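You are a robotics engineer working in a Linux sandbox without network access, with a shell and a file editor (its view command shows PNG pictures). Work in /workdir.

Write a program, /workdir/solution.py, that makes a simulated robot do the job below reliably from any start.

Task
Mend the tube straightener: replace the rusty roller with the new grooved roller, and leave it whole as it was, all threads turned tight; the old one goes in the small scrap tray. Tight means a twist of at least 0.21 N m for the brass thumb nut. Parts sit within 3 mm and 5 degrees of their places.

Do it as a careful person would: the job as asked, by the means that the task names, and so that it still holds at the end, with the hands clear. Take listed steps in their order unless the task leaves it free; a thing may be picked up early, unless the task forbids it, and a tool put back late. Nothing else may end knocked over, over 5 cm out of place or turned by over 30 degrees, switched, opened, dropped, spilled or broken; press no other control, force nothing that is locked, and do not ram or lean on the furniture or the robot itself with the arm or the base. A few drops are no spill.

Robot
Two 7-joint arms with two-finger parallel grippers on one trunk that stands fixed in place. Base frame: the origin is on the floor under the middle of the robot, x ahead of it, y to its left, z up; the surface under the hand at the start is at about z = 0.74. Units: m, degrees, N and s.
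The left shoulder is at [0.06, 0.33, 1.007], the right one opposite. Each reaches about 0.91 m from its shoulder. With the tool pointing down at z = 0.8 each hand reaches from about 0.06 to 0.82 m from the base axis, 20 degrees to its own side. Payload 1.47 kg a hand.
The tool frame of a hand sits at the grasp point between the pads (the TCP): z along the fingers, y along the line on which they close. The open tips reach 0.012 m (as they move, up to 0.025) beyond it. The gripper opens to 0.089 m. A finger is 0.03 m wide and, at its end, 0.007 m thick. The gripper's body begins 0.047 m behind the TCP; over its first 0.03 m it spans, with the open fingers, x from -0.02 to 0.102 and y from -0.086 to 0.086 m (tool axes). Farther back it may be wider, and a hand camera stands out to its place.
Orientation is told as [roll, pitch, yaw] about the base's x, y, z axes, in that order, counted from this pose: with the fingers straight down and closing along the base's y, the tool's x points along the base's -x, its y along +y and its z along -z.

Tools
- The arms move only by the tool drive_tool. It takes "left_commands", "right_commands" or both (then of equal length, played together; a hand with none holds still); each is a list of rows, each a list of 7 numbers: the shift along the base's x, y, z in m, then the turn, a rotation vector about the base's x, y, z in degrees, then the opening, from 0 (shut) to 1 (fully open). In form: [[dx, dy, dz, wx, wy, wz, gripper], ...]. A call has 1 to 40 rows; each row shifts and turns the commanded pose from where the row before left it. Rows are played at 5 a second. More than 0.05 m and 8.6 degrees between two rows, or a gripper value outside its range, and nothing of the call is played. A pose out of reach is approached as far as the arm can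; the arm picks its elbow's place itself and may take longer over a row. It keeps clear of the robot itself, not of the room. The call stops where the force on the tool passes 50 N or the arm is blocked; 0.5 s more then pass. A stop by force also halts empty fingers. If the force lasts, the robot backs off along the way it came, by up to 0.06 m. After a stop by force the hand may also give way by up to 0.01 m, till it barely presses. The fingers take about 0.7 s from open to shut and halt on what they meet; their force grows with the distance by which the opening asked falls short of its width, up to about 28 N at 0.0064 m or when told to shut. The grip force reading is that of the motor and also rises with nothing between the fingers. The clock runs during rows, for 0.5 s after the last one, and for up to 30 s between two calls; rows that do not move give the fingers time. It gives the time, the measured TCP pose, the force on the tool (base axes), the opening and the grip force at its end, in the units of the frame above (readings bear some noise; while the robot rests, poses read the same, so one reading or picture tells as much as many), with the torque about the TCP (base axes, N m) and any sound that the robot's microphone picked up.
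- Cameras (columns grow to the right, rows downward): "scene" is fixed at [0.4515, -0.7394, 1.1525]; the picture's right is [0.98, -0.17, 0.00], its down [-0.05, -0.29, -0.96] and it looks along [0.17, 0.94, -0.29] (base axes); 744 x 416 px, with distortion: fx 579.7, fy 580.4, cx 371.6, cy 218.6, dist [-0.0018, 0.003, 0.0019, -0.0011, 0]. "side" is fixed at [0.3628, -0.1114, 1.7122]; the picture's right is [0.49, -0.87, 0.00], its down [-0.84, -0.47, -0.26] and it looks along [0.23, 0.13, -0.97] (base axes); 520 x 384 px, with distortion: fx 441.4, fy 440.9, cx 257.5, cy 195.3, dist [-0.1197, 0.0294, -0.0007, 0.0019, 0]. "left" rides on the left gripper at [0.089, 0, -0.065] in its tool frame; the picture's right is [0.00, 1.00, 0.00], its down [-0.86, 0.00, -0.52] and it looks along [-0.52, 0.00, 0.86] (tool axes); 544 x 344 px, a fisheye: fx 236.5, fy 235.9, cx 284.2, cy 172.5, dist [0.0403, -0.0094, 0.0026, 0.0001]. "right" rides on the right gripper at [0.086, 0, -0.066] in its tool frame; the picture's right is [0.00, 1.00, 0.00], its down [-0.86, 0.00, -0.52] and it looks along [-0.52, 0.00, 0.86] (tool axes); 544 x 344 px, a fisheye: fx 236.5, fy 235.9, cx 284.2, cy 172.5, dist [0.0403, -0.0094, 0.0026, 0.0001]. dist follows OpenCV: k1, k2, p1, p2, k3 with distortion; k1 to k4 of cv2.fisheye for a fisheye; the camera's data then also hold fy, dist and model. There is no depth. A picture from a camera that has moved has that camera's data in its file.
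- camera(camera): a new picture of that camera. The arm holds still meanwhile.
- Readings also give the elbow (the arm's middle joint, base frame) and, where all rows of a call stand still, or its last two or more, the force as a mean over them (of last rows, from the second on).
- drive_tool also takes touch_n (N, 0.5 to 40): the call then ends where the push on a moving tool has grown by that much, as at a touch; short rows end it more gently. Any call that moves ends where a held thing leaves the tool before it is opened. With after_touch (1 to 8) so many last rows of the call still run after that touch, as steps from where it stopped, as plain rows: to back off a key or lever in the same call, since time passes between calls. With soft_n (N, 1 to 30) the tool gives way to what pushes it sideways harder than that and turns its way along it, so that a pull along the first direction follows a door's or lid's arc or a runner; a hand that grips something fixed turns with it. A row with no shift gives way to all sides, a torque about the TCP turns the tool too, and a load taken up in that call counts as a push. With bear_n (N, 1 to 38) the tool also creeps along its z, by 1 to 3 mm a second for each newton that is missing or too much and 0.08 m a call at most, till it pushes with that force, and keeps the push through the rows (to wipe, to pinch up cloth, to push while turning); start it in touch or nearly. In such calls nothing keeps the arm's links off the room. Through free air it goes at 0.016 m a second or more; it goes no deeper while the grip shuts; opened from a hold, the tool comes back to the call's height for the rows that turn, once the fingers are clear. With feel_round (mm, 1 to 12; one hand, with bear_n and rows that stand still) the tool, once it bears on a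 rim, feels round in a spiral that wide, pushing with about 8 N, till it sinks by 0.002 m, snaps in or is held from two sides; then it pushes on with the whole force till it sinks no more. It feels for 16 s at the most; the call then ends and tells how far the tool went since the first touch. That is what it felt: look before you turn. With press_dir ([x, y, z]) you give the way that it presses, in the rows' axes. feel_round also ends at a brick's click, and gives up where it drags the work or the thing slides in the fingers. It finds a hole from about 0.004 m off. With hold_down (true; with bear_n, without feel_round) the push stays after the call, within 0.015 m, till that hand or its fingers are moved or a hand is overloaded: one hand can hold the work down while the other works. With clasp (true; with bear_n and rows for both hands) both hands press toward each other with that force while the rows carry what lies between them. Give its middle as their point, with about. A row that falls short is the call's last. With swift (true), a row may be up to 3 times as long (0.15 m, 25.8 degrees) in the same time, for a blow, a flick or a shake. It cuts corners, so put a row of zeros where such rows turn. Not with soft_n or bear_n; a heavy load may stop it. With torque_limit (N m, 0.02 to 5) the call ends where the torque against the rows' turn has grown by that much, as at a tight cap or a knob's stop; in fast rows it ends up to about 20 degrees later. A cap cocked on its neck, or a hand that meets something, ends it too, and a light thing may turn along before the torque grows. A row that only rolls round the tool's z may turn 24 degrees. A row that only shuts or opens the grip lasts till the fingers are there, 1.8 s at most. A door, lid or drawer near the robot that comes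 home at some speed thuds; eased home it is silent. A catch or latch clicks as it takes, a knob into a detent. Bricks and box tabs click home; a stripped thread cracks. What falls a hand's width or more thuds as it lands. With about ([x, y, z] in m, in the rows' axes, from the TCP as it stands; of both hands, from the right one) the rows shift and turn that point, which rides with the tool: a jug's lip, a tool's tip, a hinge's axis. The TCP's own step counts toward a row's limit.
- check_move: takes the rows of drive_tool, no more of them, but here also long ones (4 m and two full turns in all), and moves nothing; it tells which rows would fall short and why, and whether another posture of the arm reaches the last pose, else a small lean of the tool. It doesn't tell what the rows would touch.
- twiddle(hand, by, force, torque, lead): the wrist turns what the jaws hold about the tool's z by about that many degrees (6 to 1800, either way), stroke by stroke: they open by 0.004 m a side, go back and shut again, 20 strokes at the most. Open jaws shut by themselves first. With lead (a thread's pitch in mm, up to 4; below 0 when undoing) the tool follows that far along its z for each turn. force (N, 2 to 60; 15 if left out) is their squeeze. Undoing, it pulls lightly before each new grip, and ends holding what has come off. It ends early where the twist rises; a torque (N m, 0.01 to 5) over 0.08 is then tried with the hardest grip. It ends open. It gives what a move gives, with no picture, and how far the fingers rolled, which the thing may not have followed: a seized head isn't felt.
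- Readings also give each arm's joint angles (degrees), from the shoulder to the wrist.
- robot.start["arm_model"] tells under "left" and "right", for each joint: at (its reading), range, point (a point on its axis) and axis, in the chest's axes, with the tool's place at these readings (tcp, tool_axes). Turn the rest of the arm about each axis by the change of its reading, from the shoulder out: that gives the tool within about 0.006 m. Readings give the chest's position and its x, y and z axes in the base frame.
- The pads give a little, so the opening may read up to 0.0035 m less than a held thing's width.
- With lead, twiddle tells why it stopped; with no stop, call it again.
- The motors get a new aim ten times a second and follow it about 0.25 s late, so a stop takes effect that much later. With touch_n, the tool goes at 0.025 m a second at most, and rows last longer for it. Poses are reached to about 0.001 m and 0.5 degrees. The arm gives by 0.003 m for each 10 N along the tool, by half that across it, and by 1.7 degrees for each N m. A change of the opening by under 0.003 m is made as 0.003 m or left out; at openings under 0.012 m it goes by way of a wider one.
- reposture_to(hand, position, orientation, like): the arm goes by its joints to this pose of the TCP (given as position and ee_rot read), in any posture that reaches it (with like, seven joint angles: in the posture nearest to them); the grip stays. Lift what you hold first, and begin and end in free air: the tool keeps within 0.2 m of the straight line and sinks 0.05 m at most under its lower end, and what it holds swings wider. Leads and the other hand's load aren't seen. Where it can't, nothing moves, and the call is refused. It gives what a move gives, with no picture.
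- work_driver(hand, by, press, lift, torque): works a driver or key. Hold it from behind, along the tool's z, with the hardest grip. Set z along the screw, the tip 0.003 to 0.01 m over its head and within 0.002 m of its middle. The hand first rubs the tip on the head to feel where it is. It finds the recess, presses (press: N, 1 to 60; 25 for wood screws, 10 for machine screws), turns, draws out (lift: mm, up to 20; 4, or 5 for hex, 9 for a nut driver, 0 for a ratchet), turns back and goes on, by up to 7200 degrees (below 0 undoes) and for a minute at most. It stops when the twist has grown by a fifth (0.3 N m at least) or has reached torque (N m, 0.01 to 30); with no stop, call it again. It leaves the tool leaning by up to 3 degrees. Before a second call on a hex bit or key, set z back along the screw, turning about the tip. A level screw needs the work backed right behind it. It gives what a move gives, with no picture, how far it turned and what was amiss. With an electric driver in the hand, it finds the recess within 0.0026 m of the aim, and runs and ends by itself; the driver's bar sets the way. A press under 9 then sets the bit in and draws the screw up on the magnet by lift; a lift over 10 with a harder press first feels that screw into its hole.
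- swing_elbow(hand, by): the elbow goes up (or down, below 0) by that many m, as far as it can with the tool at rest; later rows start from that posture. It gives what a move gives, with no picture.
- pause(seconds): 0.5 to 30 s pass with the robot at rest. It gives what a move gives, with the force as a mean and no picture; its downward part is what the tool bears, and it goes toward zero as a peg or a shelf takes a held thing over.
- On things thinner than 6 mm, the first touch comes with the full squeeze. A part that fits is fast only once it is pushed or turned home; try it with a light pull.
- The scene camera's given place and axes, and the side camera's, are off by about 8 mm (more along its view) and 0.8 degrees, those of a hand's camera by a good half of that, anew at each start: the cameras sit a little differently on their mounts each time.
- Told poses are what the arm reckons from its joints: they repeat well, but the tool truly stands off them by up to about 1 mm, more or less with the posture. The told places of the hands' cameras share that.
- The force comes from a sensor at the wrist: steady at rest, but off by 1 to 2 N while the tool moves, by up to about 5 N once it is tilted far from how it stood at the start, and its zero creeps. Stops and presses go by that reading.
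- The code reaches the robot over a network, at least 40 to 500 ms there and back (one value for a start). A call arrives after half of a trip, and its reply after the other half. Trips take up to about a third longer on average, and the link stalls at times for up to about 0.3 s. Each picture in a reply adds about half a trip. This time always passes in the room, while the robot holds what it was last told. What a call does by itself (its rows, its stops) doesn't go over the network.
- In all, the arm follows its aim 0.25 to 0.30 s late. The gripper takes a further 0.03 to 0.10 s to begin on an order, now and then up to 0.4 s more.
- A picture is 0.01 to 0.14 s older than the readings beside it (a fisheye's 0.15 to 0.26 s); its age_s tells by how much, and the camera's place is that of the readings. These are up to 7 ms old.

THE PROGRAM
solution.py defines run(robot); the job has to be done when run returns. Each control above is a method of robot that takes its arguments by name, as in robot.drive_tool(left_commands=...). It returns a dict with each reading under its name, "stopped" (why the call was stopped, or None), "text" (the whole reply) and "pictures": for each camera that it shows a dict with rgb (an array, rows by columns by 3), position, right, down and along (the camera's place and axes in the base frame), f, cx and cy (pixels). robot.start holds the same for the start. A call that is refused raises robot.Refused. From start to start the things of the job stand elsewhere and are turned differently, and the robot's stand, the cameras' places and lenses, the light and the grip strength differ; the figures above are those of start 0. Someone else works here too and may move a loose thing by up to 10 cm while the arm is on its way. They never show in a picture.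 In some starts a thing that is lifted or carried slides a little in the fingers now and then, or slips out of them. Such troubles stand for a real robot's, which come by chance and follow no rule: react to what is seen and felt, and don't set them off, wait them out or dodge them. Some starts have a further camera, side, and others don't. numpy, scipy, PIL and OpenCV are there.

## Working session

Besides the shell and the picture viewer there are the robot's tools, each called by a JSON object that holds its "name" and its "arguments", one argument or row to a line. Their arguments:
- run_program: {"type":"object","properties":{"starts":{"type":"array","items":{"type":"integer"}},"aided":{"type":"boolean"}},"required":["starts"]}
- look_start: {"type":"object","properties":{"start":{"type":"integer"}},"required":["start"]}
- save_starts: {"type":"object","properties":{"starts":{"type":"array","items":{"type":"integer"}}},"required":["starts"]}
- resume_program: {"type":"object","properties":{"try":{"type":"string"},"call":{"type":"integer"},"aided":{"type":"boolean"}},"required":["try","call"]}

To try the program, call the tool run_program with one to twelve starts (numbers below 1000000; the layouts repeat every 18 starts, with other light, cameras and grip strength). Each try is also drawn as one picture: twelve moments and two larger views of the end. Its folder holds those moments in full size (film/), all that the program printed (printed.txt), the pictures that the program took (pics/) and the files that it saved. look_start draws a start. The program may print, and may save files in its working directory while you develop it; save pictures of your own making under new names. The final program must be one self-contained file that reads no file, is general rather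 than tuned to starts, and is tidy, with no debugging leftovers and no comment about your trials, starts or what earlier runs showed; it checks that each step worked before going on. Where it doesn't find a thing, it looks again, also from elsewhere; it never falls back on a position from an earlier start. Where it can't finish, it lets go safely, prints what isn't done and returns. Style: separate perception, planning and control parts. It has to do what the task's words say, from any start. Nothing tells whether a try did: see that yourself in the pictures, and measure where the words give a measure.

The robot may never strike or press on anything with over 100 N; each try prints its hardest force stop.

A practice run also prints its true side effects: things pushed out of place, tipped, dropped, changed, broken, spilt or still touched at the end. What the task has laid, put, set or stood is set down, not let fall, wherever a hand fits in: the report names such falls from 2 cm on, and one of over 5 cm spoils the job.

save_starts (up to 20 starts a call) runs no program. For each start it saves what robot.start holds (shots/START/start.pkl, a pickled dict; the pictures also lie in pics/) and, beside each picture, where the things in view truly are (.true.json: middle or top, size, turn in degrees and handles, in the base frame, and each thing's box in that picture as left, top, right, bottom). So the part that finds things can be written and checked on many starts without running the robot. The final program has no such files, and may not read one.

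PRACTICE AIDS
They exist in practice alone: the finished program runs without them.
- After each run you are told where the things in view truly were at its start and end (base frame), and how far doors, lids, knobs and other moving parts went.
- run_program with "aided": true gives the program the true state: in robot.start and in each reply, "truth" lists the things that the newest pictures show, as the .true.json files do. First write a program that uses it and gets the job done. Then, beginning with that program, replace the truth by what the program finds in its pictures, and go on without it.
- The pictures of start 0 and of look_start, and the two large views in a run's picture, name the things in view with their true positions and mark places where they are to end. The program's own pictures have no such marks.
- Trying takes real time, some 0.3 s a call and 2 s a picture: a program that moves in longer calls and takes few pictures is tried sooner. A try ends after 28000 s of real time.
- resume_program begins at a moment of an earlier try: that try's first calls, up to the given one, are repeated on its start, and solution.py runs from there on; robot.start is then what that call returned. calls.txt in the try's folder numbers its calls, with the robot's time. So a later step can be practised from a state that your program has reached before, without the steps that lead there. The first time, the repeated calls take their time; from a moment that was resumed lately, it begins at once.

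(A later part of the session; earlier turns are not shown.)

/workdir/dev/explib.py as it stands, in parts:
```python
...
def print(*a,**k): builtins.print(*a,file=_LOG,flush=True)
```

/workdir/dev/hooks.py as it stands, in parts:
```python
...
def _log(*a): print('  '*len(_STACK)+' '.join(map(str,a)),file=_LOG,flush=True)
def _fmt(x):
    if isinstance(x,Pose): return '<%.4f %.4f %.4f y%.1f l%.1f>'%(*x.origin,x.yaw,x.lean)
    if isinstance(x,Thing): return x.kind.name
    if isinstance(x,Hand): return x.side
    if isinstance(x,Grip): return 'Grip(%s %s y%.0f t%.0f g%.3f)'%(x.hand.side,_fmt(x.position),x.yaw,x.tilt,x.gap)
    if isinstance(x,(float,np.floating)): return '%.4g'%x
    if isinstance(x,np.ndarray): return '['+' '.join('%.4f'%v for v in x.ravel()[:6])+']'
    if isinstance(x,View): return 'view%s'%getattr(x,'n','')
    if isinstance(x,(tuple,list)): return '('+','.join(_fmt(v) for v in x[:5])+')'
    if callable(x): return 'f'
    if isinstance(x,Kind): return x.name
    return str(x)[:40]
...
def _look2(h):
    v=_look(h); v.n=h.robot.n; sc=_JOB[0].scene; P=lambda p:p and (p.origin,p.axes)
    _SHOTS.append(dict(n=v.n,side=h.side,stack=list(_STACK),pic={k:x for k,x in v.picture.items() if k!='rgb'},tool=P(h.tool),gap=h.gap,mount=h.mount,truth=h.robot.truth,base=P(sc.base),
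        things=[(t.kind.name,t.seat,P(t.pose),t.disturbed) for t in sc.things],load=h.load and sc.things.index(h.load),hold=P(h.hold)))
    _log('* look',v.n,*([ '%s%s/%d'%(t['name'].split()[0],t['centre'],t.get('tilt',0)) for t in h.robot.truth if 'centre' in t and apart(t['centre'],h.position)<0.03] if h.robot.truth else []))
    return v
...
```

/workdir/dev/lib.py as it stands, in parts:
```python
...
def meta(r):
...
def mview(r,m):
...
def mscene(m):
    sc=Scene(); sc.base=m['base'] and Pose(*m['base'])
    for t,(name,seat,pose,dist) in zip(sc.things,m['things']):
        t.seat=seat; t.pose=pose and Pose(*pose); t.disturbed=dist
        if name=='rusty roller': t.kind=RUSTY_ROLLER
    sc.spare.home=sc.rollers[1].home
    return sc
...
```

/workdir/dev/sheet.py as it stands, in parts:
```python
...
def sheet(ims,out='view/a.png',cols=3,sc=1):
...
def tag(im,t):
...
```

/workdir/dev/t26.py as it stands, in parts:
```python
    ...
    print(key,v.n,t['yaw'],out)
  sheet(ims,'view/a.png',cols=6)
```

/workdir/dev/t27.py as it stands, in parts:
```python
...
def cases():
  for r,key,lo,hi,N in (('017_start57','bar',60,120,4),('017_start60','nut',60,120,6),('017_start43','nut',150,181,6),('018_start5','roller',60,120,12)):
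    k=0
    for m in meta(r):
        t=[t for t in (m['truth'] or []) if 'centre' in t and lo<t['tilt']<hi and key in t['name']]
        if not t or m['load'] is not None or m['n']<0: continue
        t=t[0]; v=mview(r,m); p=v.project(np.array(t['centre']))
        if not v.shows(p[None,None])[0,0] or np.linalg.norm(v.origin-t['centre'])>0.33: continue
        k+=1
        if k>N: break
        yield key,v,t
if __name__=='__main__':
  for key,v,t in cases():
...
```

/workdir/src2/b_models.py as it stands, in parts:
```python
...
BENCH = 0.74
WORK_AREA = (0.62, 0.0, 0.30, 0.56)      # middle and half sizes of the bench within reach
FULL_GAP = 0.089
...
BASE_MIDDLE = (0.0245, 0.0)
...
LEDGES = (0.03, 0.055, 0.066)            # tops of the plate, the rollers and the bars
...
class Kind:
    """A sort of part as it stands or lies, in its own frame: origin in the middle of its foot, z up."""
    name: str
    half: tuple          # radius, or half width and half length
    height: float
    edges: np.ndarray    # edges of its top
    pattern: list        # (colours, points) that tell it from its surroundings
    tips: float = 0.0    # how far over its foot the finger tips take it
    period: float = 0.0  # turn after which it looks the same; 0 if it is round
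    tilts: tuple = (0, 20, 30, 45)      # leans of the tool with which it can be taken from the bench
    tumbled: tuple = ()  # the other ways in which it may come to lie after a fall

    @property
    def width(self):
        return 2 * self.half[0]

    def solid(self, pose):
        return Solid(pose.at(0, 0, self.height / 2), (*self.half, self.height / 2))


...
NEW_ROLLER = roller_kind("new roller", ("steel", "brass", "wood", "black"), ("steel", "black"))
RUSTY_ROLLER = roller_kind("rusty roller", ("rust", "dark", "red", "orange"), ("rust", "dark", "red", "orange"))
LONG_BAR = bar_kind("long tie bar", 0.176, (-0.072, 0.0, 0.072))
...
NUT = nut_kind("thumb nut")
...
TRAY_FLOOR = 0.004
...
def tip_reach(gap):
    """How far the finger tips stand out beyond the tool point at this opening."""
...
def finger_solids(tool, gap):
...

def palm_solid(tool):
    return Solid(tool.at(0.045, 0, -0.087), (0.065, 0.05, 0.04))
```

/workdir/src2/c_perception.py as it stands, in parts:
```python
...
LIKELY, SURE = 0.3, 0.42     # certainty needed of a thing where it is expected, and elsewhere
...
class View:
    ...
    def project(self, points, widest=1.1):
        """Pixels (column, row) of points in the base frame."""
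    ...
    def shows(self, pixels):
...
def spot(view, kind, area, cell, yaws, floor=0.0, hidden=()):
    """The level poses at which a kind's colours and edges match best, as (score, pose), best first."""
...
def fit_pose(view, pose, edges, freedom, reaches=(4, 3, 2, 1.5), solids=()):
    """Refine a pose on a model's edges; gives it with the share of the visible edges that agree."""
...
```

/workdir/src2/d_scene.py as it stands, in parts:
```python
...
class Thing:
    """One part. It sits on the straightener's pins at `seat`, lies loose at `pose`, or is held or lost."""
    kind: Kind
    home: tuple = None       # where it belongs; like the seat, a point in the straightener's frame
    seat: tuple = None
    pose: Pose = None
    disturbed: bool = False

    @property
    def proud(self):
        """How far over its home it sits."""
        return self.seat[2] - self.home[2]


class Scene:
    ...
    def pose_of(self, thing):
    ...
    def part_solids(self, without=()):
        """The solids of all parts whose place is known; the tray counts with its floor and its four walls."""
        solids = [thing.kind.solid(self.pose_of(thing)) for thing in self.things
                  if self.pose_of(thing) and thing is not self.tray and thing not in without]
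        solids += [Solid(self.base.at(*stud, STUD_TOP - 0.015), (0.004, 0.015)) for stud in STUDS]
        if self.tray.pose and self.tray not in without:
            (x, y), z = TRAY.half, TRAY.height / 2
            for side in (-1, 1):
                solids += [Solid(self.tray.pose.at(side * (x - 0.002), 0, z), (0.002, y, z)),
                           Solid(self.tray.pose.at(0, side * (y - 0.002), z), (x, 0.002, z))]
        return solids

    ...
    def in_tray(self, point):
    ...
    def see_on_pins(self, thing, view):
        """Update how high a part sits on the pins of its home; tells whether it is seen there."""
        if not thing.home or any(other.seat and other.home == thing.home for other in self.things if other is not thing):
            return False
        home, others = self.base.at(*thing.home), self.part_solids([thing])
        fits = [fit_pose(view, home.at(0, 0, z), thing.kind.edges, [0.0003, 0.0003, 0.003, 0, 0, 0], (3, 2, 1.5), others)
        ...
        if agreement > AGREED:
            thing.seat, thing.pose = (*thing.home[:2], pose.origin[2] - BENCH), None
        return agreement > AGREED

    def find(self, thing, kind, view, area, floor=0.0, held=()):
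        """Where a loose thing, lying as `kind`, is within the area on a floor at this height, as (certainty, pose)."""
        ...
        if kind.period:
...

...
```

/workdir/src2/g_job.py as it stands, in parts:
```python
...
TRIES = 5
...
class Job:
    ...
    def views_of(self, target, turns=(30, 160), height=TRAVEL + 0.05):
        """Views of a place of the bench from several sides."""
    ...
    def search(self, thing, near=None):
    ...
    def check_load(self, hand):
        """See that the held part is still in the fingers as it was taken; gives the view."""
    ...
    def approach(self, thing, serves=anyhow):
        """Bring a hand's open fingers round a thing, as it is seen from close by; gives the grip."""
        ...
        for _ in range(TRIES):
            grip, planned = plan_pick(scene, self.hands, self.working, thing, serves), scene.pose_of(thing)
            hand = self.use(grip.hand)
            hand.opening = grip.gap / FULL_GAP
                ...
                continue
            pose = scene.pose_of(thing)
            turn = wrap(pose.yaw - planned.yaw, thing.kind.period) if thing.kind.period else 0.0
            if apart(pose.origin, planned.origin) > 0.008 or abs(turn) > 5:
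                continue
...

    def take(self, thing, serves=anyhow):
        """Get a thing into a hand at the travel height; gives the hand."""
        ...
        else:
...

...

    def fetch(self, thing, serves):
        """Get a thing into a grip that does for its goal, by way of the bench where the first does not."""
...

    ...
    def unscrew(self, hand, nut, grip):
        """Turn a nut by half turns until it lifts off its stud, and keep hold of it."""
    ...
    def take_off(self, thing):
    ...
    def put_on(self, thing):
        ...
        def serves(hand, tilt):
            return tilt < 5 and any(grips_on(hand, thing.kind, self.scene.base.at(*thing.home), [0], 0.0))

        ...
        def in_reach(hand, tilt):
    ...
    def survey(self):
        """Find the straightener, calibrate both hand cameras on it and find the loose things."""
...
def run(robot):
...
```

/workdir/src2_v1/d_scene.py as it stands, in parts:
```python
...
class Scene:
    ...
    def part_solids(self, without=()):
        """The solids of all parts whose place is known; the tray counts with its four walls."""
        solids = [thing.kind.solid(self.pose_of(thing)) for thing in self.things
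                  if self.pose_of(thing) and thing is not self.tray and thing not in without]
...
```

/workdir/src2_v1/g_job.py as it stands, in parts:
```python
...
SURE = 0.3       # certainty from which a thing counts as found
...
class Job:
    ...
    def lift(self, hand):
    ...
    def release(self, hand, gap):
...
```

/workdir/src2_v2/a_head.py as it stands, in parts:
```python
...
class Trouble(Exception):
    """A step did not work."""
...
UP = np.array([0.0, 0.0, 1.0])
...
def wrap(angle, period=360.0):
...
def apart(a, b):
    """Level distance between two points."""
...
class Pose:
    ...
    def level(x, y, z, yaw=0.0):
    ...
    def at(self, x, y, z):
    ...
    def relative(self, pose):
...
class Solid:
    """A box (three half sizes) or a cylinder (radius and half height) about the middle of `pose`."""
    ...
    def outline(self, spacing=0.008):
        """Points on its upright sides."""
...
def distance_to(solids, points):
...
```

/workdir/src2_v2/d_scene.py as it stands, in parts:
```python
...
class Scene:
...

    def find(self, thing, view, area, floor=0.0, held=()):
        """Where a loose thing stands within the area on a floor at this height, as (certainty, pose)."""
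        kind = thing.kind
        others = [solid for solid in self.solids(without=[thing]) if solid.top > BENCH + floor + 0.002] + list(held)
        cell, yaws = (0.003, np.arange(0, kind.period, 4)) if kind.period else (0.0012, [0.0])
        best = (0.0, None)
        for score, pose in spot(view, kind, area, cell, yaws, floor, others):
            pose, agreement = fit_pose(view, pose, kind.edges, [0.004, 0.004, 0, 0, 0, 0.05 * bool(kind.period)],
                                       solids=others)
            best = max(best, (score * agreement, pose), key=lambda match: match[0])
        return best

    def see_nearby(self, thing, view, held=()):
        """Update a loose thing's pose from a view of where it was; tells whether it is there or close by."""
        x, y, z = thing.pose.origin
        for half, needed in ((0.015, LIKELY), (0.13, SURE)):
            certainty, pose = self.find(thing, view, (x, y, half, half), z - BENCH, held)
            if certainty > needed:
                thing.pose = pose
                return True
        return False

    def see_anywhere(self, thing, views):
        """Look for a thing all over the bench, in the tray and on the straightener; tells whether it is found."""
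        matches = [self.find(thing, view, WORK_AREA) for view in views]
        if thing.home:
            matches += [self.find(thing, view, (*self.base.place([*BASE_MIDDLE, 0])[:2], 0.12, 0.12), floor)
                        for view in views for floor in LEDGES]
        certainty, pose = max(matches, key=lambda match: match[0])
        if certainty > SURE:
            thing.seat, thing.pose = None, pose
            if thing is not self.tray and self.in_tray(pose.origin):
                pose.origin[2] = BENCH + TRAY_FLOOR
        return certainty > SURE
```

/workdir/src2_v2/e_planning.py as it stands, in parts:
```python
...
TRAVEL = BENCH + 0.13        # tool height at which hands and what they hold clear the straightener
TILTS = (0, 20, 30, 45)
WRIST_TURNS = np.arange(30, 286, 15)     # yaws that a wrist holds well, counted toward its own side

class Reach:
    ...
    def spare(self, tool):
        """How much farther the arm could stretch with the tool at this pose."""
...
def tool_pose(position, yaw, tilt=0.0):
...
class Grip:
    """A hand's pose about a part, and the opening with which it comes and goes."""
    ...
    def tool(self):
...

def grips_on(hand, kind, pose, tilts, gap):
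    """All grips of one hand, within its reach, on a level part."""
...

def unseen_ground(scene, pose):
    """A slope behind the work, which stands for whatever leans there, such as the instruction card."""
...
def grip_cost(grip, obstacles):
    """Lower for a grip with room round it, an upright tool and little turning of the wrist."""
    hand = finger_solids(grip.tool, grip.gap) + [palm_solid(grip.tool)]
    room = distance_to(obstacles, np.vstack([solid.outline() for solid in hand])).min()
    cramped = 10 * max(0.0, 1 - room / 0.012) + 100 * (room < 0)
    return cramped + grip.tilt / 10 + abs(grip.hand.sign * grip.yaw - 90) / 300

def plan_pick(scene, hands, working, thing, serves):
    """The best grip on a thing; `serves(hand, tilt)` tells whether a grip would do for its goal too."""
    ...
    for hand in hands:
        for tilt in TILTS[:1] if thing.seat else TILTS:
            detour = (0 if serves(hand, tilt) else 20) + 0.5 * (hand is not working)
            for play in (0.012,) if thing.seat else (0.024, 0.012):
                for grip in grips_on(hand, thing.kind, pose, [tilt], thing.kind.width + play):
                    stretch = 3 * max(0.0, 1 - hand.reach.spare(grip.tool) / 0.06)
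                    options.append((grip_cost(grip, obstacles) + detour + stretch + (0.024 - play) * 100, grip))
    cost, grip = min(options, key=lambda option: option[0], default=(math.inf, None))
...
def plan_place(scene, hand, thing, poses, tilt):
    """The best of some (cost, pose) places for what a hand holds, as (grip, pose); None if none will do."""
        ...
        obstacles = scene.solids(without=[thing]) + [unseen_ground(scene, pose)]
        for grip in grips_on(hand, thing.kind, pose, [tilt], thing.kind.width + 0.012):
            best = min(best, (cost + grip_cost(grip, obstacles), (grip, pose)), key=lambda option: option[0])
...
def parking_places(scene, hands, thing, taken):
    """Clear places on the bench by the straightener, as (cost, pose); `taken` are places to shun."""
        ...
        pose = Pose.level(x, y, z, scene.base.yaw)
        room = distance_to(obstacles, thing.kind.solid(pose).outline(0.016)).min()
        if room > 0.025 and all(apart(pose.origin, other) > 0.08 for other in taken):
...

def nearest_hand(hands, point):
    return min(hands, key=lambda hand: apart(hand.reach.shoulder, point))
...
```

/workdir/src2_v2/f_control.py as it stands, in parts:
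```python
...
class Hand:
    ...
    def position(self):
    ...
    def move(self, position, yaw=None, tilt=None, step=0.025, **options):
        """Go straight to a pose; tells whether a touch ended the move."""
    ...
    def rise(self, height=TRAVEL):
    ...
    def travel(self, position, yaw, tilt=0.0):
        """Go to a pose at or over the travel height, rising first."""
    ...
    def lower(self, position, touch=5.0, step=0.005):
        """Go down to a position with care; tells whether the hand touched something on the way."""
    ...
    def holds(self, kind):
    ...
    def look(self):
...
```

```bash
cd /workdir && python - <<'EOF'
def edit(p,*pairs):
    s=open(p).read()
    for a,b in pairs:
        assert s.count(a)==1,(p,a,s.count(a)); s=s.replace(a,b)
    open(p,'w').write(s)
def between(p,a,b):
    s=open(p).read(); return s[s.index(a):s.index(b)] if b else s[s.index(a):]
edit('src2/b_models.py',('''def palm_solid(tool):
    return Solid(tool.at(0.045, 0, -0.087), (0.065, 0.05, 0.04))''','''def hand_solids(tool, gap):
    """The fingers, the palm with its camera, and the wrist."""
    return finger_solids(tool, gap) + [Solid(tool.at(0.045, 0, -0.087), (0.065, 0.05, 0.04)),
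                                       Solid(tool.at(0, 0, -0.2), (0.06, 0.1))]'''))
p='src2/d_scene.py'
edit(p,('''    disturbed: bool = False

''','''    disturbed: bool = False
    tumbled: Kind = None     # how it lies, if not as it should

    @property
    def shape(self):
        return self.tumbled or self.kind

'''),
('''"""The solids of all parts whose place is known; the tray counts with its floor and its four walls."""
        solids = [thing.kind.solid(''','''"""The solids of all parts whose place is known; the tray counts with its four walls."""
        solids = [thing.shape.solid('''),
('thing.seat, thing.pose = (*thing.home[:2], pose.origin[2] - BENCH), None','thing.seat, thing.pose, thing.tumbled = (*thing.home[:2], pose.origin[2] - BENCH), None, None'),
(between(p,'    def find(self',None),'''    def find(self, thing, view, area, floor=0.0, held=()):
        """Where and how a loose thing lies within the area on a floor at this height, as (certainty, pose, shape)."""
        others = [solid for solid in self.solids(without=[thing]) if solid.top > BENCH + floor + 0.002] + list(held)
        matches = []
        for shape in (thing.kind, *thing.kind.tumbled):
            cell, step = (0.003, 4) if max(shape.half) > 0.05 else (0.0012, 15)
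            for score, pose in spot(view, shape, area, cell, np.arange(0, shape.period or 1, step), floor, others):
                freedom = [0.004, 0.004, 0, 0, 0, 0.1 * bool(shape.period)]
                pose, agreement = fit_pose(view, pose, shape.edges, freedom, solids=others)
                matches.append((score * agreement / shape.clarity, pose, shape))
        return max(matches, key=lambda match: match[0])

    def adopt(self, thing, match, needed):
        """Believe a match if it is certain enough; tells whether it is."""
        certainty, pose, shape = match
        if certainty > needed:
            thing.seat, thing.pose, thing.tumbled = None, pose, None if shape is thing.kind else shape
            if thing is not self.tray and self.in_tray(pose.origin):
                pose.origin[2] = BENCH + TRAY_FLOOR
        return certainty > needed

    def see_nearby(self, thing, view, held=()):
        """Update a loose thing's pose from a view of where it was; tells whether it is there or close by."""
        x, y, z = thing.pose.origin
        return any(self.adopt(thing, self.find(thing, view, (x, y, half, half), z - BENCH, held), needed)
                   for half, needed in ((0.015, LIKELY), (0.13, SURE)))

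    def see_anywhere(self, thing, views):
        """Look for a thing all over the bench, in the tray and on the straightener; tells whether it is found."""
        matches = [self.find(thing, view, WORK_AREA) for view in views]
        if thing.home:
            matches += [self.find(thing, view, (*self.base.place([*BASE_MIDDLE, 0])[:2], 0.12, 0.12), floor)
                        for view in views for floor in LEDGES]
        return self.adopt(thing, max(matches, key=lambda match: match[0]), SURE)
'''))
edit('src2/b_models.py',('''    tilts: tuple = (0, 20''','''    clarity: float = 1.0     # how well a good picture of it matches
    tilts: tuple = (0, 20'''))
p='src2/e_planning.py'
edit(p,('TILTS = (0, 20, 30, 45)\n','TURNED_OVER = 70             # lean of the tool that puts a held part down on its next side\n'),
(between(p,'def grips_on','def unseen_ground'),'''def grips_on(hand, kind, pose, tilt, gap):
    """All grips of one hand with this lean, within its reach, on a level part."""
    least, most = (WRIST_TURNS[0], WRIST_TURNS[-1]) if tilt < 50 else (75, 135)
    yaws = wrap(pose.yaw, 180) + np.arange(-270, 271, 180) if kind.period else hand.sign * WRIST_TURNS
    lean = math.radians(abs(tilt))
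    height = kind.tips + tip_reach(kind.width) * math.cos(lean) + 0.015 * math.sin(lean)
    for yaw in yaws:
        back = -0.012 * tool_pose(pose.origin, yaw, tilt).axes[:, 2] * [1, 1, 0]
        grip = Grip(hand, pose.origin + back + height * UP, float(yaw), tilt, gap)
        if least <= hand.sign * yaw <= most and grip.in_reach():
            yield grip


def turns_wrong_way(grip, kind, pose):
    """Whether leaning the tool from this grip would bring the collar of a nut on its rim up, not down."""
    return kind.period == 360 and grip.tool.axes[:, 0] @ pose.axes[:, 1] > 0


'''),
('''    hand = finger_solids(grip.tool, grip.gap) + [palm_solid(grip.tool)]
    room = distance_to(obstacles, np.vstack([solid.outline() for solid in hand])).min()''',
'''    room = distance_to(obstacles, np.vstack([solid.outline() for solid in hand_solids(grip.tool, grip.gap)])).min()'''),
('grip.tilt / 10','abs(grip.tilt) / 10'),
('    pose = scene.pose_of(thing)\n','    kind, pose = thing.shape, scene.pose_of(thing)\n'),
('''        for tilt in TILTS[:1] if thing.seat else TILTS:
            detour = (0 if serves(hand, tilt) else 20) + 0.5 * (hand is not working)''','''        for tilt in (0,) if thing.seat else kind.tilts:
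            detour = (0 if thing.tumbled or serves(hand, tilt) else 20) + 0.5 * (hand is not working)'''),
('''grips_on(hand, thing.kind, pose, [tilt], thing.kind.width + play):
                    stretch = 3 * max(0.0, 1 - hand.reach.spare(grip.tool) / 0.06)
                    options.append((grip_cost(grip, obstacles) + detour + stretch + (0.024 - play) * 100, grip))''','''grips_on(hand, kind, pose, tilt, kind.width + play):
                    stretch = 3 * max(0.0, 1 - hand.reach.spare(grip.tool) / 0.06)
                    awkward = stretch + 100 * (0.024 - play) + 20 * turns_wrong_way(grip, kind, pose)
                    options.append((grip_cost(grip, obstacles) + detour + awkward, grip))'''),
('grips_on(hand, thing.kind, pose, [tilt], thing.kind.width + 0.012)','grips_on(hand, thing.shape, pose, tilt, thing.shape.width + 0.012)'),
('thing.kind.solid(pose).outline(0.016)','thing.shape.solid(pose).outline(0.016)'),
('def nearest_hand','''def toppling_push(scene, thing, grip):
    """The level shift of fingers astride a bar on its edge that lays it flat, toward the side with more room."""
    obstacles, solid = scene.solids(without=[thing]), thing.shape.solid(thing.pose)
    way = max((side * grip.tool.axes[:, 1] for side in (-1, 1)),
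              key=lambda way: distance_to(obstacles, solid.outline() + 0.02 * way).min())
    return way * ((grip.gap - thing.shape.width) / 2 + 0.014)


def nearest_hand'''))
p='src2/g_job.py'
edit(p,('''            grip, planned = plan_pick(scene, self.hands, self.working, thing, serves), scene.pose_of(thing)
''','''            grip = plan_pick(scene, self.hands, self.working, thing, serves)
            shape, planned = thing.shape, scene.pose_of(thing)
'''),
('''            turn = wrap(pose.yaw - planned.yaw, thing.kind.period) if thing.kind.period else 0.0
            if apart(pose.origin, planned.origin) > 0.008 or abs(turn) > 5:''','''            turn = wrap(pose.yaw - planned.yaw, shape.period) if shape.period else 0.0
            if thing.shape is not shape or apart(pose.origin, planned.origin) > 0.008 or abs(turn) > 8:'''),
(between(p,'    def take(self','    def fetch'),'''    def lift(self, thing, grip):
        """With the fingers round a thing, get it into the hand and up to the travel height."""
        hand = grip.hand
        if thing.kind is NUT and thing.seat:
            self.unscrew(hand, thing, grip)
        else:
            hand.grip(0)
            if not hand.holds(thing.kind):
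                raise Trouble(f"the fingers missed the {thing.kind.name}")
            hand.hold = hand.tool.relative(self.scene.pose_of(thing))
        if thing.seat and hand.move(grip.above, step=0.005, touch_n=18):
            raise Trouble(f"the {thing.kind.name} does not come off")
        hand.load, thing.seat, thing.pose, thing.disturbed = thing, None, None, True
        hand.rise()

    def turn_over(self, thing, grip):
        """With the fingers round a tumbled part, give it a quarter turn and see how it lies then."""
        hand = grip.hand
        if thing.kind.period:
            hand.move(grip.position + toppling_push(self.scene, thing, grip), step=0.003, touch_n=8)
            hand.rise()
        else:
            tilt = 0 if turns_wrong_way(grip, thing.shape, thing.pose) else TURNED_OVER
            self.lift(thing, grip)
            self.lay_aside(hand, tilt)
        self.search(thing, thing.pose.origin)

    def take(self, thing, serves=anyhow):
        """Get a thing into a hand, the right way up; gives the hand."""
        for _ in range(TRIES):
            grip = self.approach(thing, serves)
            if not thing.tumbled:
                self.lift(thing, grip)
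                self.check_load(grip.hand)
                return grip.hand
            self.turn_over(thing, grip)
        raise Trouble(f"the {thing.kind.name} does not come to lie the right way up")

    def set_down(self, hand, grip, pose):
        """Lower what the hand holds until it stands at the pose, and let go; tells whether it does."""
        thing = hand.load
        hand.travel(grip.above, grip.yaw, grip.tilt)
        solids = [thing.shape.solid(hand.held), *finger_solids(hand.tool, hand.gap)]
        down = hand.aim[2] + pose.origin[2] - min(solid.outline()[:, 2].min() for solid in solids)
        hand.lower([*grip.position[:2], down + 0.008])
        touched = hand.lower([*grip.position[:2], down - 0.008], touch=3.0, step=0.002)
        if not hand.holds(thing.kind):
            raise Trouble(f"the {thing.kind.name} has slipped out")
        if not touched or hand.position[2] > down + 0.013:
            hand.rise()
            return False
        standing = thing.shape.solid(hand.held).pose
        thing.pose = Pose.level(*standing.origin[:2], pose.origin[2], standing.yaw)
        hand.release(grip.gap)
        return True

    def lay_aside(self, hand, tilt=None):
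        """Set what the hand holds down on a clear place of the bench, as it was taken or with another lean."""
        thing, taken = hand.load, []
        for _ in range(TRIES):
            places = parking_places(self.scene, self.hands, thing, taken)
            place = plan_place(self.scene, hand, thing, places, hand.tilt if tilt is None else tilt)
            if place is None:
                break
            if self.set_down(hand, *place):
                return
            taken.append(place[1].origin)
        raise Trouble(f"there is no clear place for the {thing.kind.name}")

'''),
('self.scene.base.at(*thing.home), [0], 0.0))','self.scene.base.at(*thing.home), 0, 0.0))'))
EOF
cat > dev/p3.py <<'EOF'

def _set_truth(job,thing,key,near):
    t=min([t for t in job.robot.truth if 'centre' in t and key in t['name']],key=lambda t:apart(t['centre'],near)); _log('TRUTH',t)
    lie=None if t['tilt']<30 or (key!='nut' and t['tilt']>150) else thing.kind.tumbled[0 if t['tilt']>150 else -1]
    thing.tumbled=lie; thing.pose=Pose.level(*t['centre'][:2],BENCH,t['yaw']+180); return t
def _tour(job,thing,key,turns=(90,30,140,200,250)):
    p=thing.pose.origin
    for v in job.views_of(p,turns): pass
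    _set_truth(job,thing,key,p)
    for v in job.views_of(thing.pose.origin,turns[::-1],TRAVEL): pass
def _blind(job,thing,tilt,tau,gap=None):
    hand=job.working; k=thing.shape
    g=next(g for g in grips_on(hand,k,thing.pose,tilt,k.width+.024) if abs(hand.sign*g.yaw-tau)<40 and (k.period or abs(hand.sign*g.yaw-tau)<1))
    hand.opening=g.gap/FULL_GAP; hand.travel(g.above,g.yaw,g.tilt); hand.look(); hand.lower(g.position); job.lift(thing,g); hand.look(); return hand
def _run(robot):
    job=Job(robot); job.survey(); sc=job.scene; nut=job.nuts[0]
    job.take_off(nut)
    hand=_blind(job,nut,-15,90); job.lay_aside(hand,70); _tour(job,nut,'nut')
    hand=_blind(job,nut,0,90); job.lay_aside(hand,70); _tour(job,nut,'nut')
    hand=_blind(job,nut,-15,90); job.lay_aside(hand,70); _tour(job,nut,'nut',(90,60,170))
    hand=_blind(job,nut,0,90); job.lay_aside(hand,70); _tour(job,nut,'nut',(90,60))
    job.take_off(job.nuts[1]); job.take_off(job.bar); r=job.rusty; job.take_off(r)
    hand=_blind(job,r,-10,90); job.lay_aside(hand,70); _tour(job,r,'rusty')
    hand=_blind(job,r,0,90); job.lay_aside(hand,70); _tour(job,r,'rusty',(90,))
EOF
sed -i "s/things=\[(t.kind.name,t.seat,P(t.pose),t.disturbed) for t in sc.things\]/things=[(t.kind.name,t.seat,P(t.pose),t.disturbed) for t in sc.things],lies=[t.kind.tumbled.index(t.tumbled) if t.tumbled else None for t in sc.things]/; s/if isinstance(x,Kind): return x.name/if isinstance(x,Kind): return '%s\/h%.0f\/%.0f'%(x.name,x.height*1e3,x.tilts[0])/" dev/hooks.py
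sed -i "s/^    sc.spare.home=sc.rollers\[1\].home/    sc.spare.home=sc.rollers[1].home\n    for t,l in zip(sc.things,m.get('lies',[])): t.tumbled=None if l is None else t.kind.tumbled[l]/" dev/lib.py
./build.sh dev dev/p3.py
```

```text
1496 solution.py
```

{"name": "run_program", "arguments": {
  "starts": [4,9,12],
  "aided": true
}}

```text
start 4: the program ran to its end; ended at 333 s after 229 calls; force stops 0; side effects: none; picture: runs/019_start4/film.png
truly, at the start (base frame, m): grooved roller middle [0.564, -0.002, 0.783], turned -90.0 degrees; grooved roller middle [0.568, -0.259, 0.752], turned 148.0 degrees; grooved roller middle [0.564, -0.146, 0.783], turned -90.0 degrees; grooved roller middle [0.613, -0.038, 0.783], turned -90.0 degrees; grooved roller middle [0.613, -0.11, 0.783], turned -90.0 degrees; long tie bar middle [0.564, -0.074, 0.801], turned -90.0 degrees; short tie bar middle [0.613, -0.074, 0.801], turned -90.0 degrees; brass thumb nut middle [0.564, -0.002, 0.813], turned -90.0 degrees; brass thumb nut middle [0.564, -0.146, 0.813], turned -90.0 degrees; brass thumb nut middle [0.613, -0.038, 0.813], turned -90.0 degrees; brass thumb nut middle [0.613, -0.11, 0.813], turned -90.0 degrees; rusty roller middle [0.564, -0.074, 0.783], turned -90.0 degrees; strt scrap top [0.589, 0.194, 0.744], turned -68.0 degrees; small scrap tray middle [0.589, 0.194, 0.758], turned -68.0 degrees
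truly, at the end (base frame, m): grooved roller middle [0.564, -0.002, 0.783], turned -90.0 degrees; grooved roller middle [0.568, -0.259, 0.752], turned 148.0 degrees; grooved roller middle [0.564, -0.146, 0.783], turned -90.0 degrees; grooved roller middle [0.613, -0.038, 0.783], turned -90.0 degrees; grooved roller middle [0.613, -0.11, 0.783], turned -90.0 degrees; long tie bar middle [0.564, -0.074, 0.801], turned -90.0 degrees; short tie bar middle [0.613, -0.074, 0.801], turned -90.0 degrees; brass thumb nut middle [0.564, -0.002, 0.813], turned -90.0 degrees; brass thumb nut middle [0.46, -0.175, 0.747], turned 100.0 degrees; brass thumb nut middle [0.613, -0.038, 0.813], turned -90.0 degrees; brass thumb nut middle [0.613, -0.11, 0.813], turned -90.0 degrees; rusty roller middle [0.564, -0.074, 0.783], turned -90.0 degrees; strt scrap top [0.589, 0.194, 0.744], turned -68.0 degrees; small scrap tray middle [0.589, 0.194, 0.758], turned -68.0 degrees
FAILED Trouble('the right hand was stopped: stopped in row 6 (right hand): the held thing left the tool; the commanded pose is now the measured one')

start 9: the program ran to its end; ended at 766 s after 477 calls; force stops 0; side effects: none; picture: runs/019_start9/film.png
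truly, at the start (base frame, m): grooved roller middle [0.564, -0.052, 0.783], turned -90.0 degrees; grooved roller middle [0.559, -0.374, 0.752], turned 52.0 degrees; grooved roller middle [0.564, -0.196, 0.783], turned -90.0 degrees; grooved roller middle [0.613, -0.088, 0.783], turned -90.0 degrees; grooved roller middle [0.613, -0.16, 0.783], turned -90.0 degrees; long tie bar middle [0.564, -0.124, 0.801], turned -90.0 degrees; short tie bar middle [0.613, -0.124, 0.801], turned -90.0 degrees; brass thumb nut middle [0.564, -0.052, 0.813], turned -90.0 degrees; brass thumb nut middle [0.564, -0.196, 0.813], turned -90.0 degrees; brass thumb nut middle [0.613, -0.088, 0.813], turned -90.0 degrees; brass thumb nut middle [0.613, -0.16, 0.813], turned -90.0 degrees; rusty roller middle [0.564, -0.124, 0.783], turned -90.0 degrees; strt scrap top [0.569, 0.148, 0.744], turned -87.0 degrees; small scrap tray middle [0.569, 0.148, 0.758], turned -87.0 degrees
truly, at the end (base frame, m):

start 12: the program ran to its end; ended at 183 s after 108 calls; force stops 0; side effects: none; picture: runs/019_start12/film.png
truly, at the start (base frame, m): grooved roller middle [0.564, -0.052, 0.783], turned -90.0 degrees; grooved roller middle [0.533, -0.421, 0.752], turned -156.0 degrees; grooved roller middle [0.564, -0.196, 0.783], turned -90.0 degrees; grooved roller middle [0.613, -0.088, 0.783], turned -90.0 degrees; grooved roller middle [0.613, -0.16, 0.783], turned -90.0 degrees; long tie bar middle [0.564, -0.124, 0.801], turned -90.0 degrees; short tie bar middle [0.613, -0.124, 0.801], turned -90.0 degrees; brass thumb nut middle [0.564, -0.052, 0.813], turned -90.0 degrees; brass thumb nut middle [0.564, -0.196, 0.813], turned -90.0 degrees;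 brass thumb nut middle [0.613, -0.088, 0.813], turned -90.0 degrees; brass thumb nut middle [0.613, -0.16, 0.813], turned -90.0 degrees; rusty roller middle [0.564, -0.124, 0.783], turned -90.0 degrees; strt scrap top [0.629, 0.128, 0.744], turned -96.0 degrees; small scrap tray middle [0.629, 0.128, 0.758], turned -96.0 degrees
truly, at the end (base frame, m): grooved roller middle [0.564, -0.052, 0.783], turned -90.0 degrees; grooved roller middle [0.533, -0.421, 0.752], turned -156.0 degrees; grooved roller middle [0.564, -0.196, 0.783], turned -90.0 degrees; grooved roller middle [0.613, -0.088, 0.783], turned -90.0 degrees; grooved roller middle [0.613, -0.16, 0.783], turned -90.0 degrees; long tie bar middle [0.564, -0.124, 0.801], turned -90.0 degrees; short tie bar middle [0.613, -0.124, 0.801], turned -90.0 degrees; brass thumb nut middle [0.564, -0.052, 0.813], turned -90.0 degrees; brass thumb nut middle [0.461, -0.126, 0.748], turned -124.0 degrees; brass thumb nut middle [0.613, -0.088, 0.813], turned -90.0 degrees; brass thumb nut middle [0.613, -0.16, 0.813], turned -90.0 degrees; rusty roller middle [0.564, -0.124, 0.783], turned -90.0 degrees; strt scrap top [0.629, 0.128, 0.744], turned -96.0 degrees; small scrap tray middle [0.629, 0.128, 0.758], turned -96.0 degrees; leaflet middle [0.866, -0.047, 0.873], turned -73.0 degrees
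FAILED Trouble('the right hand was stopped: stopped in row 7 (right hand): the held thing left the tool; the commanded pose is now the measured one')
```

```bash
cd /workdir && for s in 4 9 12; do echo == $s; grep -E "TRUTH|touch_n': 3|left the tool|lay_aside|!|Error" runs/019_start$s/log.txt | cut -c1-235 | sed "s/'size': [^]]*\],//; s/q \[[^]]*\]//"; done
```

```text
== 4
  > lay_aside right
      #110 t187 r n9 {'touch_n': 3.0} p [0.4599, -0.0753, 0.7681] e [-0.2, 0.1, -89.9] F [-0.3, -0.2, 0.5] Mz 0.0 gap 0.0301 gf 27.9  stopped in row 6 (right hand): TOUCH 
> lay_aside right 70
    #125 t216 r n9 {'touch_n': 3.0} p [0.4565, -0.0848, 0.7639] e [-0.5, 69.8, -105.7] F [0.2, -0.1, 0.3] Mz 0.07 gap 0.0301 gf 27.4  stopped in row 6 (right hand): TOUCH 
TRUTH {'name': 'brass thumb nut', 'centre': [0.457, -0.065, 0.755],  'yaw': 164.0, 'tilt': 90, 'foot_top_z': [0.735, 0.775]}
> lay_aside right 70
    #180 t280 r n9 {'touch_n': 3.0} p [0.4602, -0.1854, 0.7639] e [0.3, 69.9, -89.9] F [-0.7, -1.2, 2.1] Mz -0.03 gap 0.0295 gf 27.7  stopped in row 6 (right hand): TOUCH 
TRUTH {'name': 'brass thumb nut', 'centre': [0.459, -0.176, 0.747],  'yaw': 111.0, 'tilt': 180, 'foot_top_z': [0.74, 0.755]}
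  #229 t332 r n11  p [0.4593, -0.1736, 0.8168] e [0.0, -15.0, -90.0] F [-0.2, 0.3, 0.0] Mz 0.03 gap 0.0 gf 19.8  stopped in row 6 (right hand): the held thing left the tool 
! lift Trouble('the right hand was stopped: stopped in row 6 (right hand): the held thing left the tool; the commanded pose is now the measured one')
    hand=_blind(job,nut,-15,90); job.lay_aside(hand,70); _tour(job,nut,'nut',(90,60,170))
<run_path>.Trouble: the right hand was stopped: stopped in row 6 (right hand): the held thing left the tool; the commanded pose is now the measured one
== 9
  > lay_aside right
      #110 t210 r n9 {'touch_n': 3.0} p [0.4593, -0.1238, 0.7686] e [0.1, 0.0, -89.9] F [-0.4, -0.3, 0.8] Mz -0.01 gap 0.03 gf 28.1  stopped in row 7 (right hand): TOUCH 
> lay_aside right 70
    #125 t242 r n9 {'touch_n': 3.0} p [0.4559, -0.1341, 0.7643] e [-0.6, 69.7, -105.6] F [-1.8, -0.7, 4.5] Mz -0.2 gap 0.03 gf 27.5  stopped in row 5 (right hand): TOUCH 
TRUTH {'name': 'brass thumb nut', 'centre': [0.458, -0.114, 0.755],  'yaw': 165.0, 'tilt': 90, 'foot_top_z': [0.734, 0.776]}
> lay_aside right 70
    #180 t316 r n9 {'touch_n': 3.0} p [0.4593, -0.235, 0.7651] e [0.5, 70.1, -89.0] F [-0.3, 0.3, -0.3] Mz -0.07 gap 0.0295 gf 28.4  stopped in row 6 (right hand): TOUCH 
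TRUTH {'name': 'brass thumb nut', 'centre': [0.458, -0.222, 0.76],  'yaw': 131.0, 'tilt': 160, 'foot_top_z': [0.745, 0.774]}
> lay_aside right 70
    #235 t394 r n9 {'touch_n': 3.0} p [0.4555, -0.1358, 0.7652] e [-0.5, 69.8, -105.5] F [0.2, 0.9, 0.6] Mz 0.0 gap 0.0295 gf 27.6  stopped in row 6 (right hand): TOUCH 
TRUTH {'name': 'brass thumb nut', 'centre': [0.463, -0.118, 0.755],  'yaw': 165.0, 'tilt': 90, 'foot_top_z': [0.736, 0.774]}
> lay_aside right 70
    #274 t450 r n9 {'touch_n': 3.0} p [0.459, -0.2343, 0.7645] e [0.1, 69.7, -89.7] F [0.1, 0.2, -0.1] Mz -0.01 gap 0.0295 gf 28.2  stopped in row 6 (right hand): TOUCH 
TRUTH {'name': 'brass thumb nut', 'centre': [0.46, -0.225, 0.748],  'yaw': -107.0, 'tilt': 0, 'foot_top_z': [0.74, 0.755]}
  > lay_aside right
      #365 t591 r n9 {'touch_n': 3.0} p [0.4603, -0.1233, 0.7679] e [0.0, -0.1, -90.0] F [-0.4, 0.2, 0.2] Mz 0.02 gap 0.03 gf 28.9  stopped in row 6 (right hand): TOUCH 
  > lay_aside right
      #381 t618 r n9 {'touch_n': 3.0} p [0.4589, 0.0154, 0.7669] e [-0.1, -0.1, -89.5] F [-0.4, 0.6, -2.0] Mz 0.0 gap 0.0239 gf 27.3  stopped in row 7 (right hand): TOUCH 
  > lay_aside right
      #397 t650 r n9 {'touch_n': 3.0} p [0.459, -0.3238, 0.767] e [0.2, 0.3, -89.9] F [-0.3, 0.3, -2.4] Mz 0.01 gap 0.0461 gf 28.2  stopped in row 7 (right hand): TOUCH 
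> lay_aside right 70
    #412 t680 r n9 {'touch_n': 3.0} p [0.4567, -0.3348, 0.7702] e [-0.1, 69.8, -105.0] F [0.1, 0.3, -0.1] Mz 0.03 gap 0.0461 gf 27.9  stopped in row 6 (right hand): TOUCH 
TRUTH {'name': 'rusty roller', 'centre': [0.463, -0.325, 0.763],  'yaw': -15.0, 'tilt': 90, 'foot_top_z': [0.736, 0.79]}
> lay_aside right 70
    #467 t754 r n9 {'touch_n': 3.0} p [0.4588, -0.3751, 0.7646] e [0.4, 69.8, -89.3] F [-0.9, 0.9, 0.4] Mz -0.08 gap 0.0448 gf 27.8  stopped in row 5 (right hand): TOUCH 
TRUTH {'name': 'rusty roller', 'centre': [0.458, -0.365, 0.76],  'yaw': 10.0, 'tilt': 160, 'foot_top_z': [0.74, 0.781]}
== 12
  > lay_aside right
      #108 t183 r n7  p [0.4594, -0.1248, 0.8698] e [0.2, 0.1, -89.9] F [0.3, 0.0, -0.5] Mz -0.01 gap 0.0 gf 22.2  heard: thud | stopped in row 7 (right hand): the held thing left the tool 
    ! set_down Trouble('the right hand was stopped: stopped in row 7 (right hand): the held thing left the tool; the commanded pose is now the measured one')
  ! lay_aside Trouble('the right hand was stopped: stopped in row 7 (right hand): the held thing left the tool; the commanded pose is now the measured one')
! take_off Trouble('the right hand was stopped: stopped in row 7 (right hand): the held thing left the tool; the commanded pose is now the measured one')
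    self.lay_aside(self.take(thing))
  File "solution.py", line 1177, in lay_aside
<run_path>.Trouble: the right hand was stopped: stopped in row 7 (right hand): the held thing left the tool; the commanded pose is now the measured one
```

```bash
cd /workdir && cat > dev/t28.py <<'EOF'
exec(open('dev/lib.py').read())
import os,time
def cases():
  for r,key in (('017_start57','bar'),('017_start60','nut'),('017_start43','nut'),('018_start5','roller'),('019_start4','nut'),('019_start9','nut'),('019_start9','rusty')):
    k=0
    for m in meta(r):
        t=[t for t in (m['truth'] or []) if 'centre' in t and (60<t['tilt']<120 or t['tilt']>150 and key=='nut') and key in t['name']]
        if not t or m['load'] is not None or m['n']<0: continue
        t=t[0]; v=mview(r,m); p=v.project(np.array(t['centre']))
        if not v.shows(p[None,None])[0,0] or np.linalg.norm(v.origin-t['centre'])>0.33: continue
        k+=1
        if k>6 and r[:3]=='017': break
        sc=mscene(m); K={'bar':LONG_BAR,'nut':NUT,'roller':NEW_ROLLER,'rusty':RUSTY_ROLLER}[key]
        th=min([x for x in sc.things if x.kind is K and not x.seat],key=lambda x:apart(x.pose.origin,t['centre']) if x.pose else 0)
        yield key,v,t,sc,th
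def each(sc,th,v,area,floor=0.0):
    K=th.kind; out=[]
    for k in (K,*K.tumbled):
        import copy; kk=copy.copy(k); kk.tumbled=(); th.kind=kk
        out.append(sc.find(th,v,area,floor)[:2])
    th.kind=K; return out
if __name__=='__main__':
  ims=[]
  for key,v,t,sc,th in cases():
    if key in('bar','roller'): continue
    res=each(sc,th,v,(*t['centre'][:2],.06,.06))
    print(key,v.run[-2:],v.n,t['tilt'],'%4.0f'%wrap(t['yaw']+180),*[' | %.2f err %4.1f %s'%(c,1e3*apart(p.origin,t['centre']),'dyaw %4.0f'%wrap(p.yaw-t['yaw']-180,360 if key=='nut' else 180) if p.yaw else '') for c,p in res])
    if t['tilt']<120 and v.n%3==0:
        p=v.project(np.array(t['centre'])); h=36; im=cv2.copyMakeBorder(v.rgb,h,h,h,h,0)[int(p[1]):int(p[1])+2*h,int(p[0]):int(p[0])+2*h]
        ims.append(tag(cv2.resize(im,(200,200),interpolation=cv2.INTER_CUBIC),v.run[-1]+' %d'%v.n))
  sheet(ims,'view/a.png',cols=7)
EOF
python dev/t28.py
```

```text
nut 60 381 90  -51  | 0.15 err 11.1   | 0.14 err 10.6   | 0.20 err  5.9 dyaw  172
nut 60 385 90  -51  | 0.12 err 54.4   | 0.10 err 32.6   | 0.36 err  1.8 dyaw    1
nut 60 389 90  -51  | 0.15 err 51.2   | 0.10 err 37.9   | 0.37 err  4.3 dyaw -180
nut 43 403 180 -106  | 0.48 err  2.9   | 0.63 err  0.5   | 0.08 err 65.1 dyaw   15
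nut 43 407 180 -106  | 0.47 err  1.0   | 0.62 err  0.8   | 0.07 err 64.4 dyaw   16
nut 43 423 180 -105  | 0.43 err  2.6   | 0.64 err  0.4   | 0.11 err 21.8 dyaw   56
nut t4 131 90  -16  | 0.15 err 47.4   | 0.21 err  7.8   | 0.31 err  5.9 dyaw -177
nut t4 135 90  -16  | 0.17 err  9.3   | 0.10 err 16.1   | 0.40 err  0.0 dyaw   -1
nut t4 139 90  -16  | 0.15 err 44.3   | 0.09 err 59.1   | 0.31 err  6.0 dyaw -177
nut t4 143 90  -16  | 0.15 err 39.6   | 0.11 err 32.1   | 0.42 err  3.1 dyaw   -0
nut t4 147 90  -16  | 0.17 err 39.6   | 0.10 err 39.7   | 0.25 err  5.7 dyaw  180
nut t4 151 90  -16  | 0.15 err 38.8   | 0.11 err 39.0   | 0.23 err  5.8 dyaw  180
nut t4 155 90  -16  | 0.14 err 39.3   | 0.09 err 39.3   | 0.40 err  3.4 dyaw   -1
nut t4 159 90  -16  | 0.13 err 44.0   | 0.08 err 57.7   | 0.26 err  5.3 dyaw -177
nut t4 163 90  -16  | 0.13 err 47.7   | 0.11 err 11.7   | 0.34 err  0.2 dyaw   -0
nut t4 167 90  -16  | 0.14 err  5.6   | 0.18 err  7.1   | 0.27 err  5.1 dyaw -179
nut t4 171 90  -16  | 0.13 err 47.1   | 0.15 err  6.8   | 0.26 err  6.7 dyaw -167
nut t4 186 180  -69  | 0.43 err  1.4   | 0.60 err  2.3   | 0.05 err 25.4 dyaw  112
nut t4 190 180  -69  | 0.61 err  0.6   | 0.57 err  2.0   | 0.11 err 13.5 dyaw   11
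nut t4 194 180  -69  | 0.48 err  1.5   | 0.57 err  1.5   | 0.07 err 18.1 dyaw   40
nut t4 198 180  -69  | 0.48 err  3.1   | 0.54 err  1.5   | 0.10 err 20.0 dyaw  -22
nut t4 202 180  -69  | 0.52 err  3.5   | 0.57 err  2.0   | 0.14 err 18.0 dyaw  178
nut t4 206 180  -69  | 0.43 err  1.7   | 0.63 err  1.8   | 0.11 err 19.4 dyaw -167
nut t4 210 180  -69  | 0.50 err  3.3   | 0.54 err  1.6   | 0.08 err 18.7 dyaw  -21
nut t4 214 180  -69  | 0.45 err  1.5   | 0.58 err  1.7   | 0.08 err 17.9 dyaw   96
nut t4 218 180  -69  | 0.47 err  0.7   | 0.48 err  2.0   | 0.10 err 14.3 dyaw   12
nut t4 222 180  -69  | 0.45 err  1.9   | 0.58 err  1.9   | 0.07 err 76.6 dyaw  -19
nut t4 226 180  -69  | 0.38 err  2.0   | 0.57 err  2.2   | 0.06 err 79.1 dyaw  -23
nut t9 131 90  -15  | 0.15 err 48.9   | 0.22 err  5.9   | 0.27 err  4.7 dyaw -177
nut t9 135 90  -15  | 0.15 err  5.8   | 0.14 err  8.5   | 0.27 err  1.4 dyaw   -1
nut t9 139 90  -15  | 0.17 err 45.2   | 0.20 err  6.3   | 0.31 err  4.7 dyaw -178
nut t9 143 90  -15  | 0.16 err 41.2   | 0.11 err 33.4   | 0.43 err  3.6 dyaw   -1
nut t9 147 90  -15  | 0.16 err 40.4   | 0.10 err 40.7   | 0.27 err  4.8 dyaw  179
nut t9 151 90  -15  | 0.15 err  2.0   | 0.08 err 39.8   | 0.26 err  4.8 dyaw  179
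nut t9 155 90  -15  | 0.16 err 40.4   | 0.10 err 33.0   | 0.44 err  3.5 dyaw   -2
nut t9 159 90  -15  | 0.11 err 44.8   | 0.15 err  6.0   | 0.25 err  7.8 dyaw -169
nut t9 163 90  -15  | 0.14 err 59.1   | 0.08 err 48.9   | 0.33 err  1.3 dyaw   -2
nut t9 167 90  -15  | 0.11 err 48.1   | 0.19 err  6.6   | 0.29 err  4.2 dyaw  179
nut t9 171 90  -15  | 0.12 err 48.3   | 0.15 err  6.5   | 0.30 err  3.8 dyaw  179
nut t9 186 160  -49  | 0.43 err  1.9   | 0.60 err  2.8   | 0.06 err 49.9 dyaw  -41
nut t9 190 160  -49  | 0.57 err  2.2   | 0.60 err  3.0   | 0.13 err 12.9 dyaw   -7
nut t9 194 160  -49  | 0.49 err  2.3   | 0.56 err  3.2   | 0.07 err 73.9 dyaw  -42
nut t9 198 160  -49  | 0.47 err  3.9   | 0.52 err  3.3   | 0.11 err 17.0 dyaw  138
nut t9 202 160  -49  | 0.48 err  4.2   | 0.57 err  3.0   | 0.11 err 21.7 dyaw  165
nut t9 206 160  -49  | 0.39 err  4.2   | 0.55 err  3.2   | 0.10 err 21.5 dyaw  168
nut t9 210 160  -49  | 0.48 err  4.3   | 0.55 err  3.2   | 0.09 err 17.6 dyaw  140
nut t9 214 160  -49  | 0.43 err  2.3   | 0.58 err  2.7   | 0.09 err 13.3 dyaw  109
nut t9 218 160  -49  | 0.50 err  2.5   | 0.55 err  3.2   | 0.09 err 11.5 dyaw   -7
nut t9 222 160  -49  | 0.48 err  3.0   | 0.56 err  3.2   | 0.07 err 59.4 dyaw  139
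nut t9 226 160  -49  | 0.38 err  0.6   | 0.54 err  3.9   | 0.06 err 79.3 dyaw  -40
nut t9 241 90  -15  | 0.21 err  3.7   | 0.20 err  3.6   | 0.19 err  5.3 dyaw    2
nut t9 245 90  -15  | 0.18 err  2.3   | 0.15 err  4.3   | 0.20 err  5.0 dyaw    1
nut t9 249 90  -15  | 0.18 err 48.8   | 0.11 err 11.2   | 0.29 err  1.2 dyaw -177
nut t9 253 90  -15  | 0.17 err 48.0   | 0.12 err  8.8   | 0.23 err  2.1 dyaw -175
nut t9 257 90  -15  | 0.16 err  2.3   | 0.16 err  5.2   | 0.18 err  4.6 dyaw    3
nut t9 261 90  -15  | 0.16 err  3.4   | 0.18 err  5.0   | 0.17 err  5.4 dyaw   -0
nut t9 265 90  -15  | 0.12 err 53.8   | 0.17 err  4.7   | 0.17 err  4.9 dyaw -167
rusty t9 418 90  165  | 0.12 err  3.3   | 0.47 err  1.1 dyaw    1
rusty t9 422 90  165  | 0.07 err  9.9   | 0.55 err  1.3 dyaw   -1
rusty t9 426 90  165  | 0.09 err  2.0   | 0.52 err  2.3 dyaw    1
rusty t9 430 90  165  | 0.06 err  3.2   | 0.51 err  3.2 dyaw   -1
rusty t9 434 90  165  | 0.07 err  1.4   | 0.41 err  0.7 dyaw   -0
rusty t9 438 90  165  | 0.07 err  2.5   | 0.31 err  1.1 dyaw   -1
rusty t9 442 90  165  | 0.05 err 19.2   | 0.46 err  2.0 dyaw   -1
rusty t9 446 90  165  | 0.08 err  9.0   | 0.39 err  2.3 dyaw    1
rusty t9 450 90  165  | 0.06 err  9.3   | 0.43 err  0.7 dyaw   -0
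rusty t9 454 90  165  | 0.11 err  3.2   | 0.42 err  1.1 dyaw   -0
rusty t9 458 90  165  | 0.13 err  5.7   | 0.41 err  1.2 dyaw    0
```

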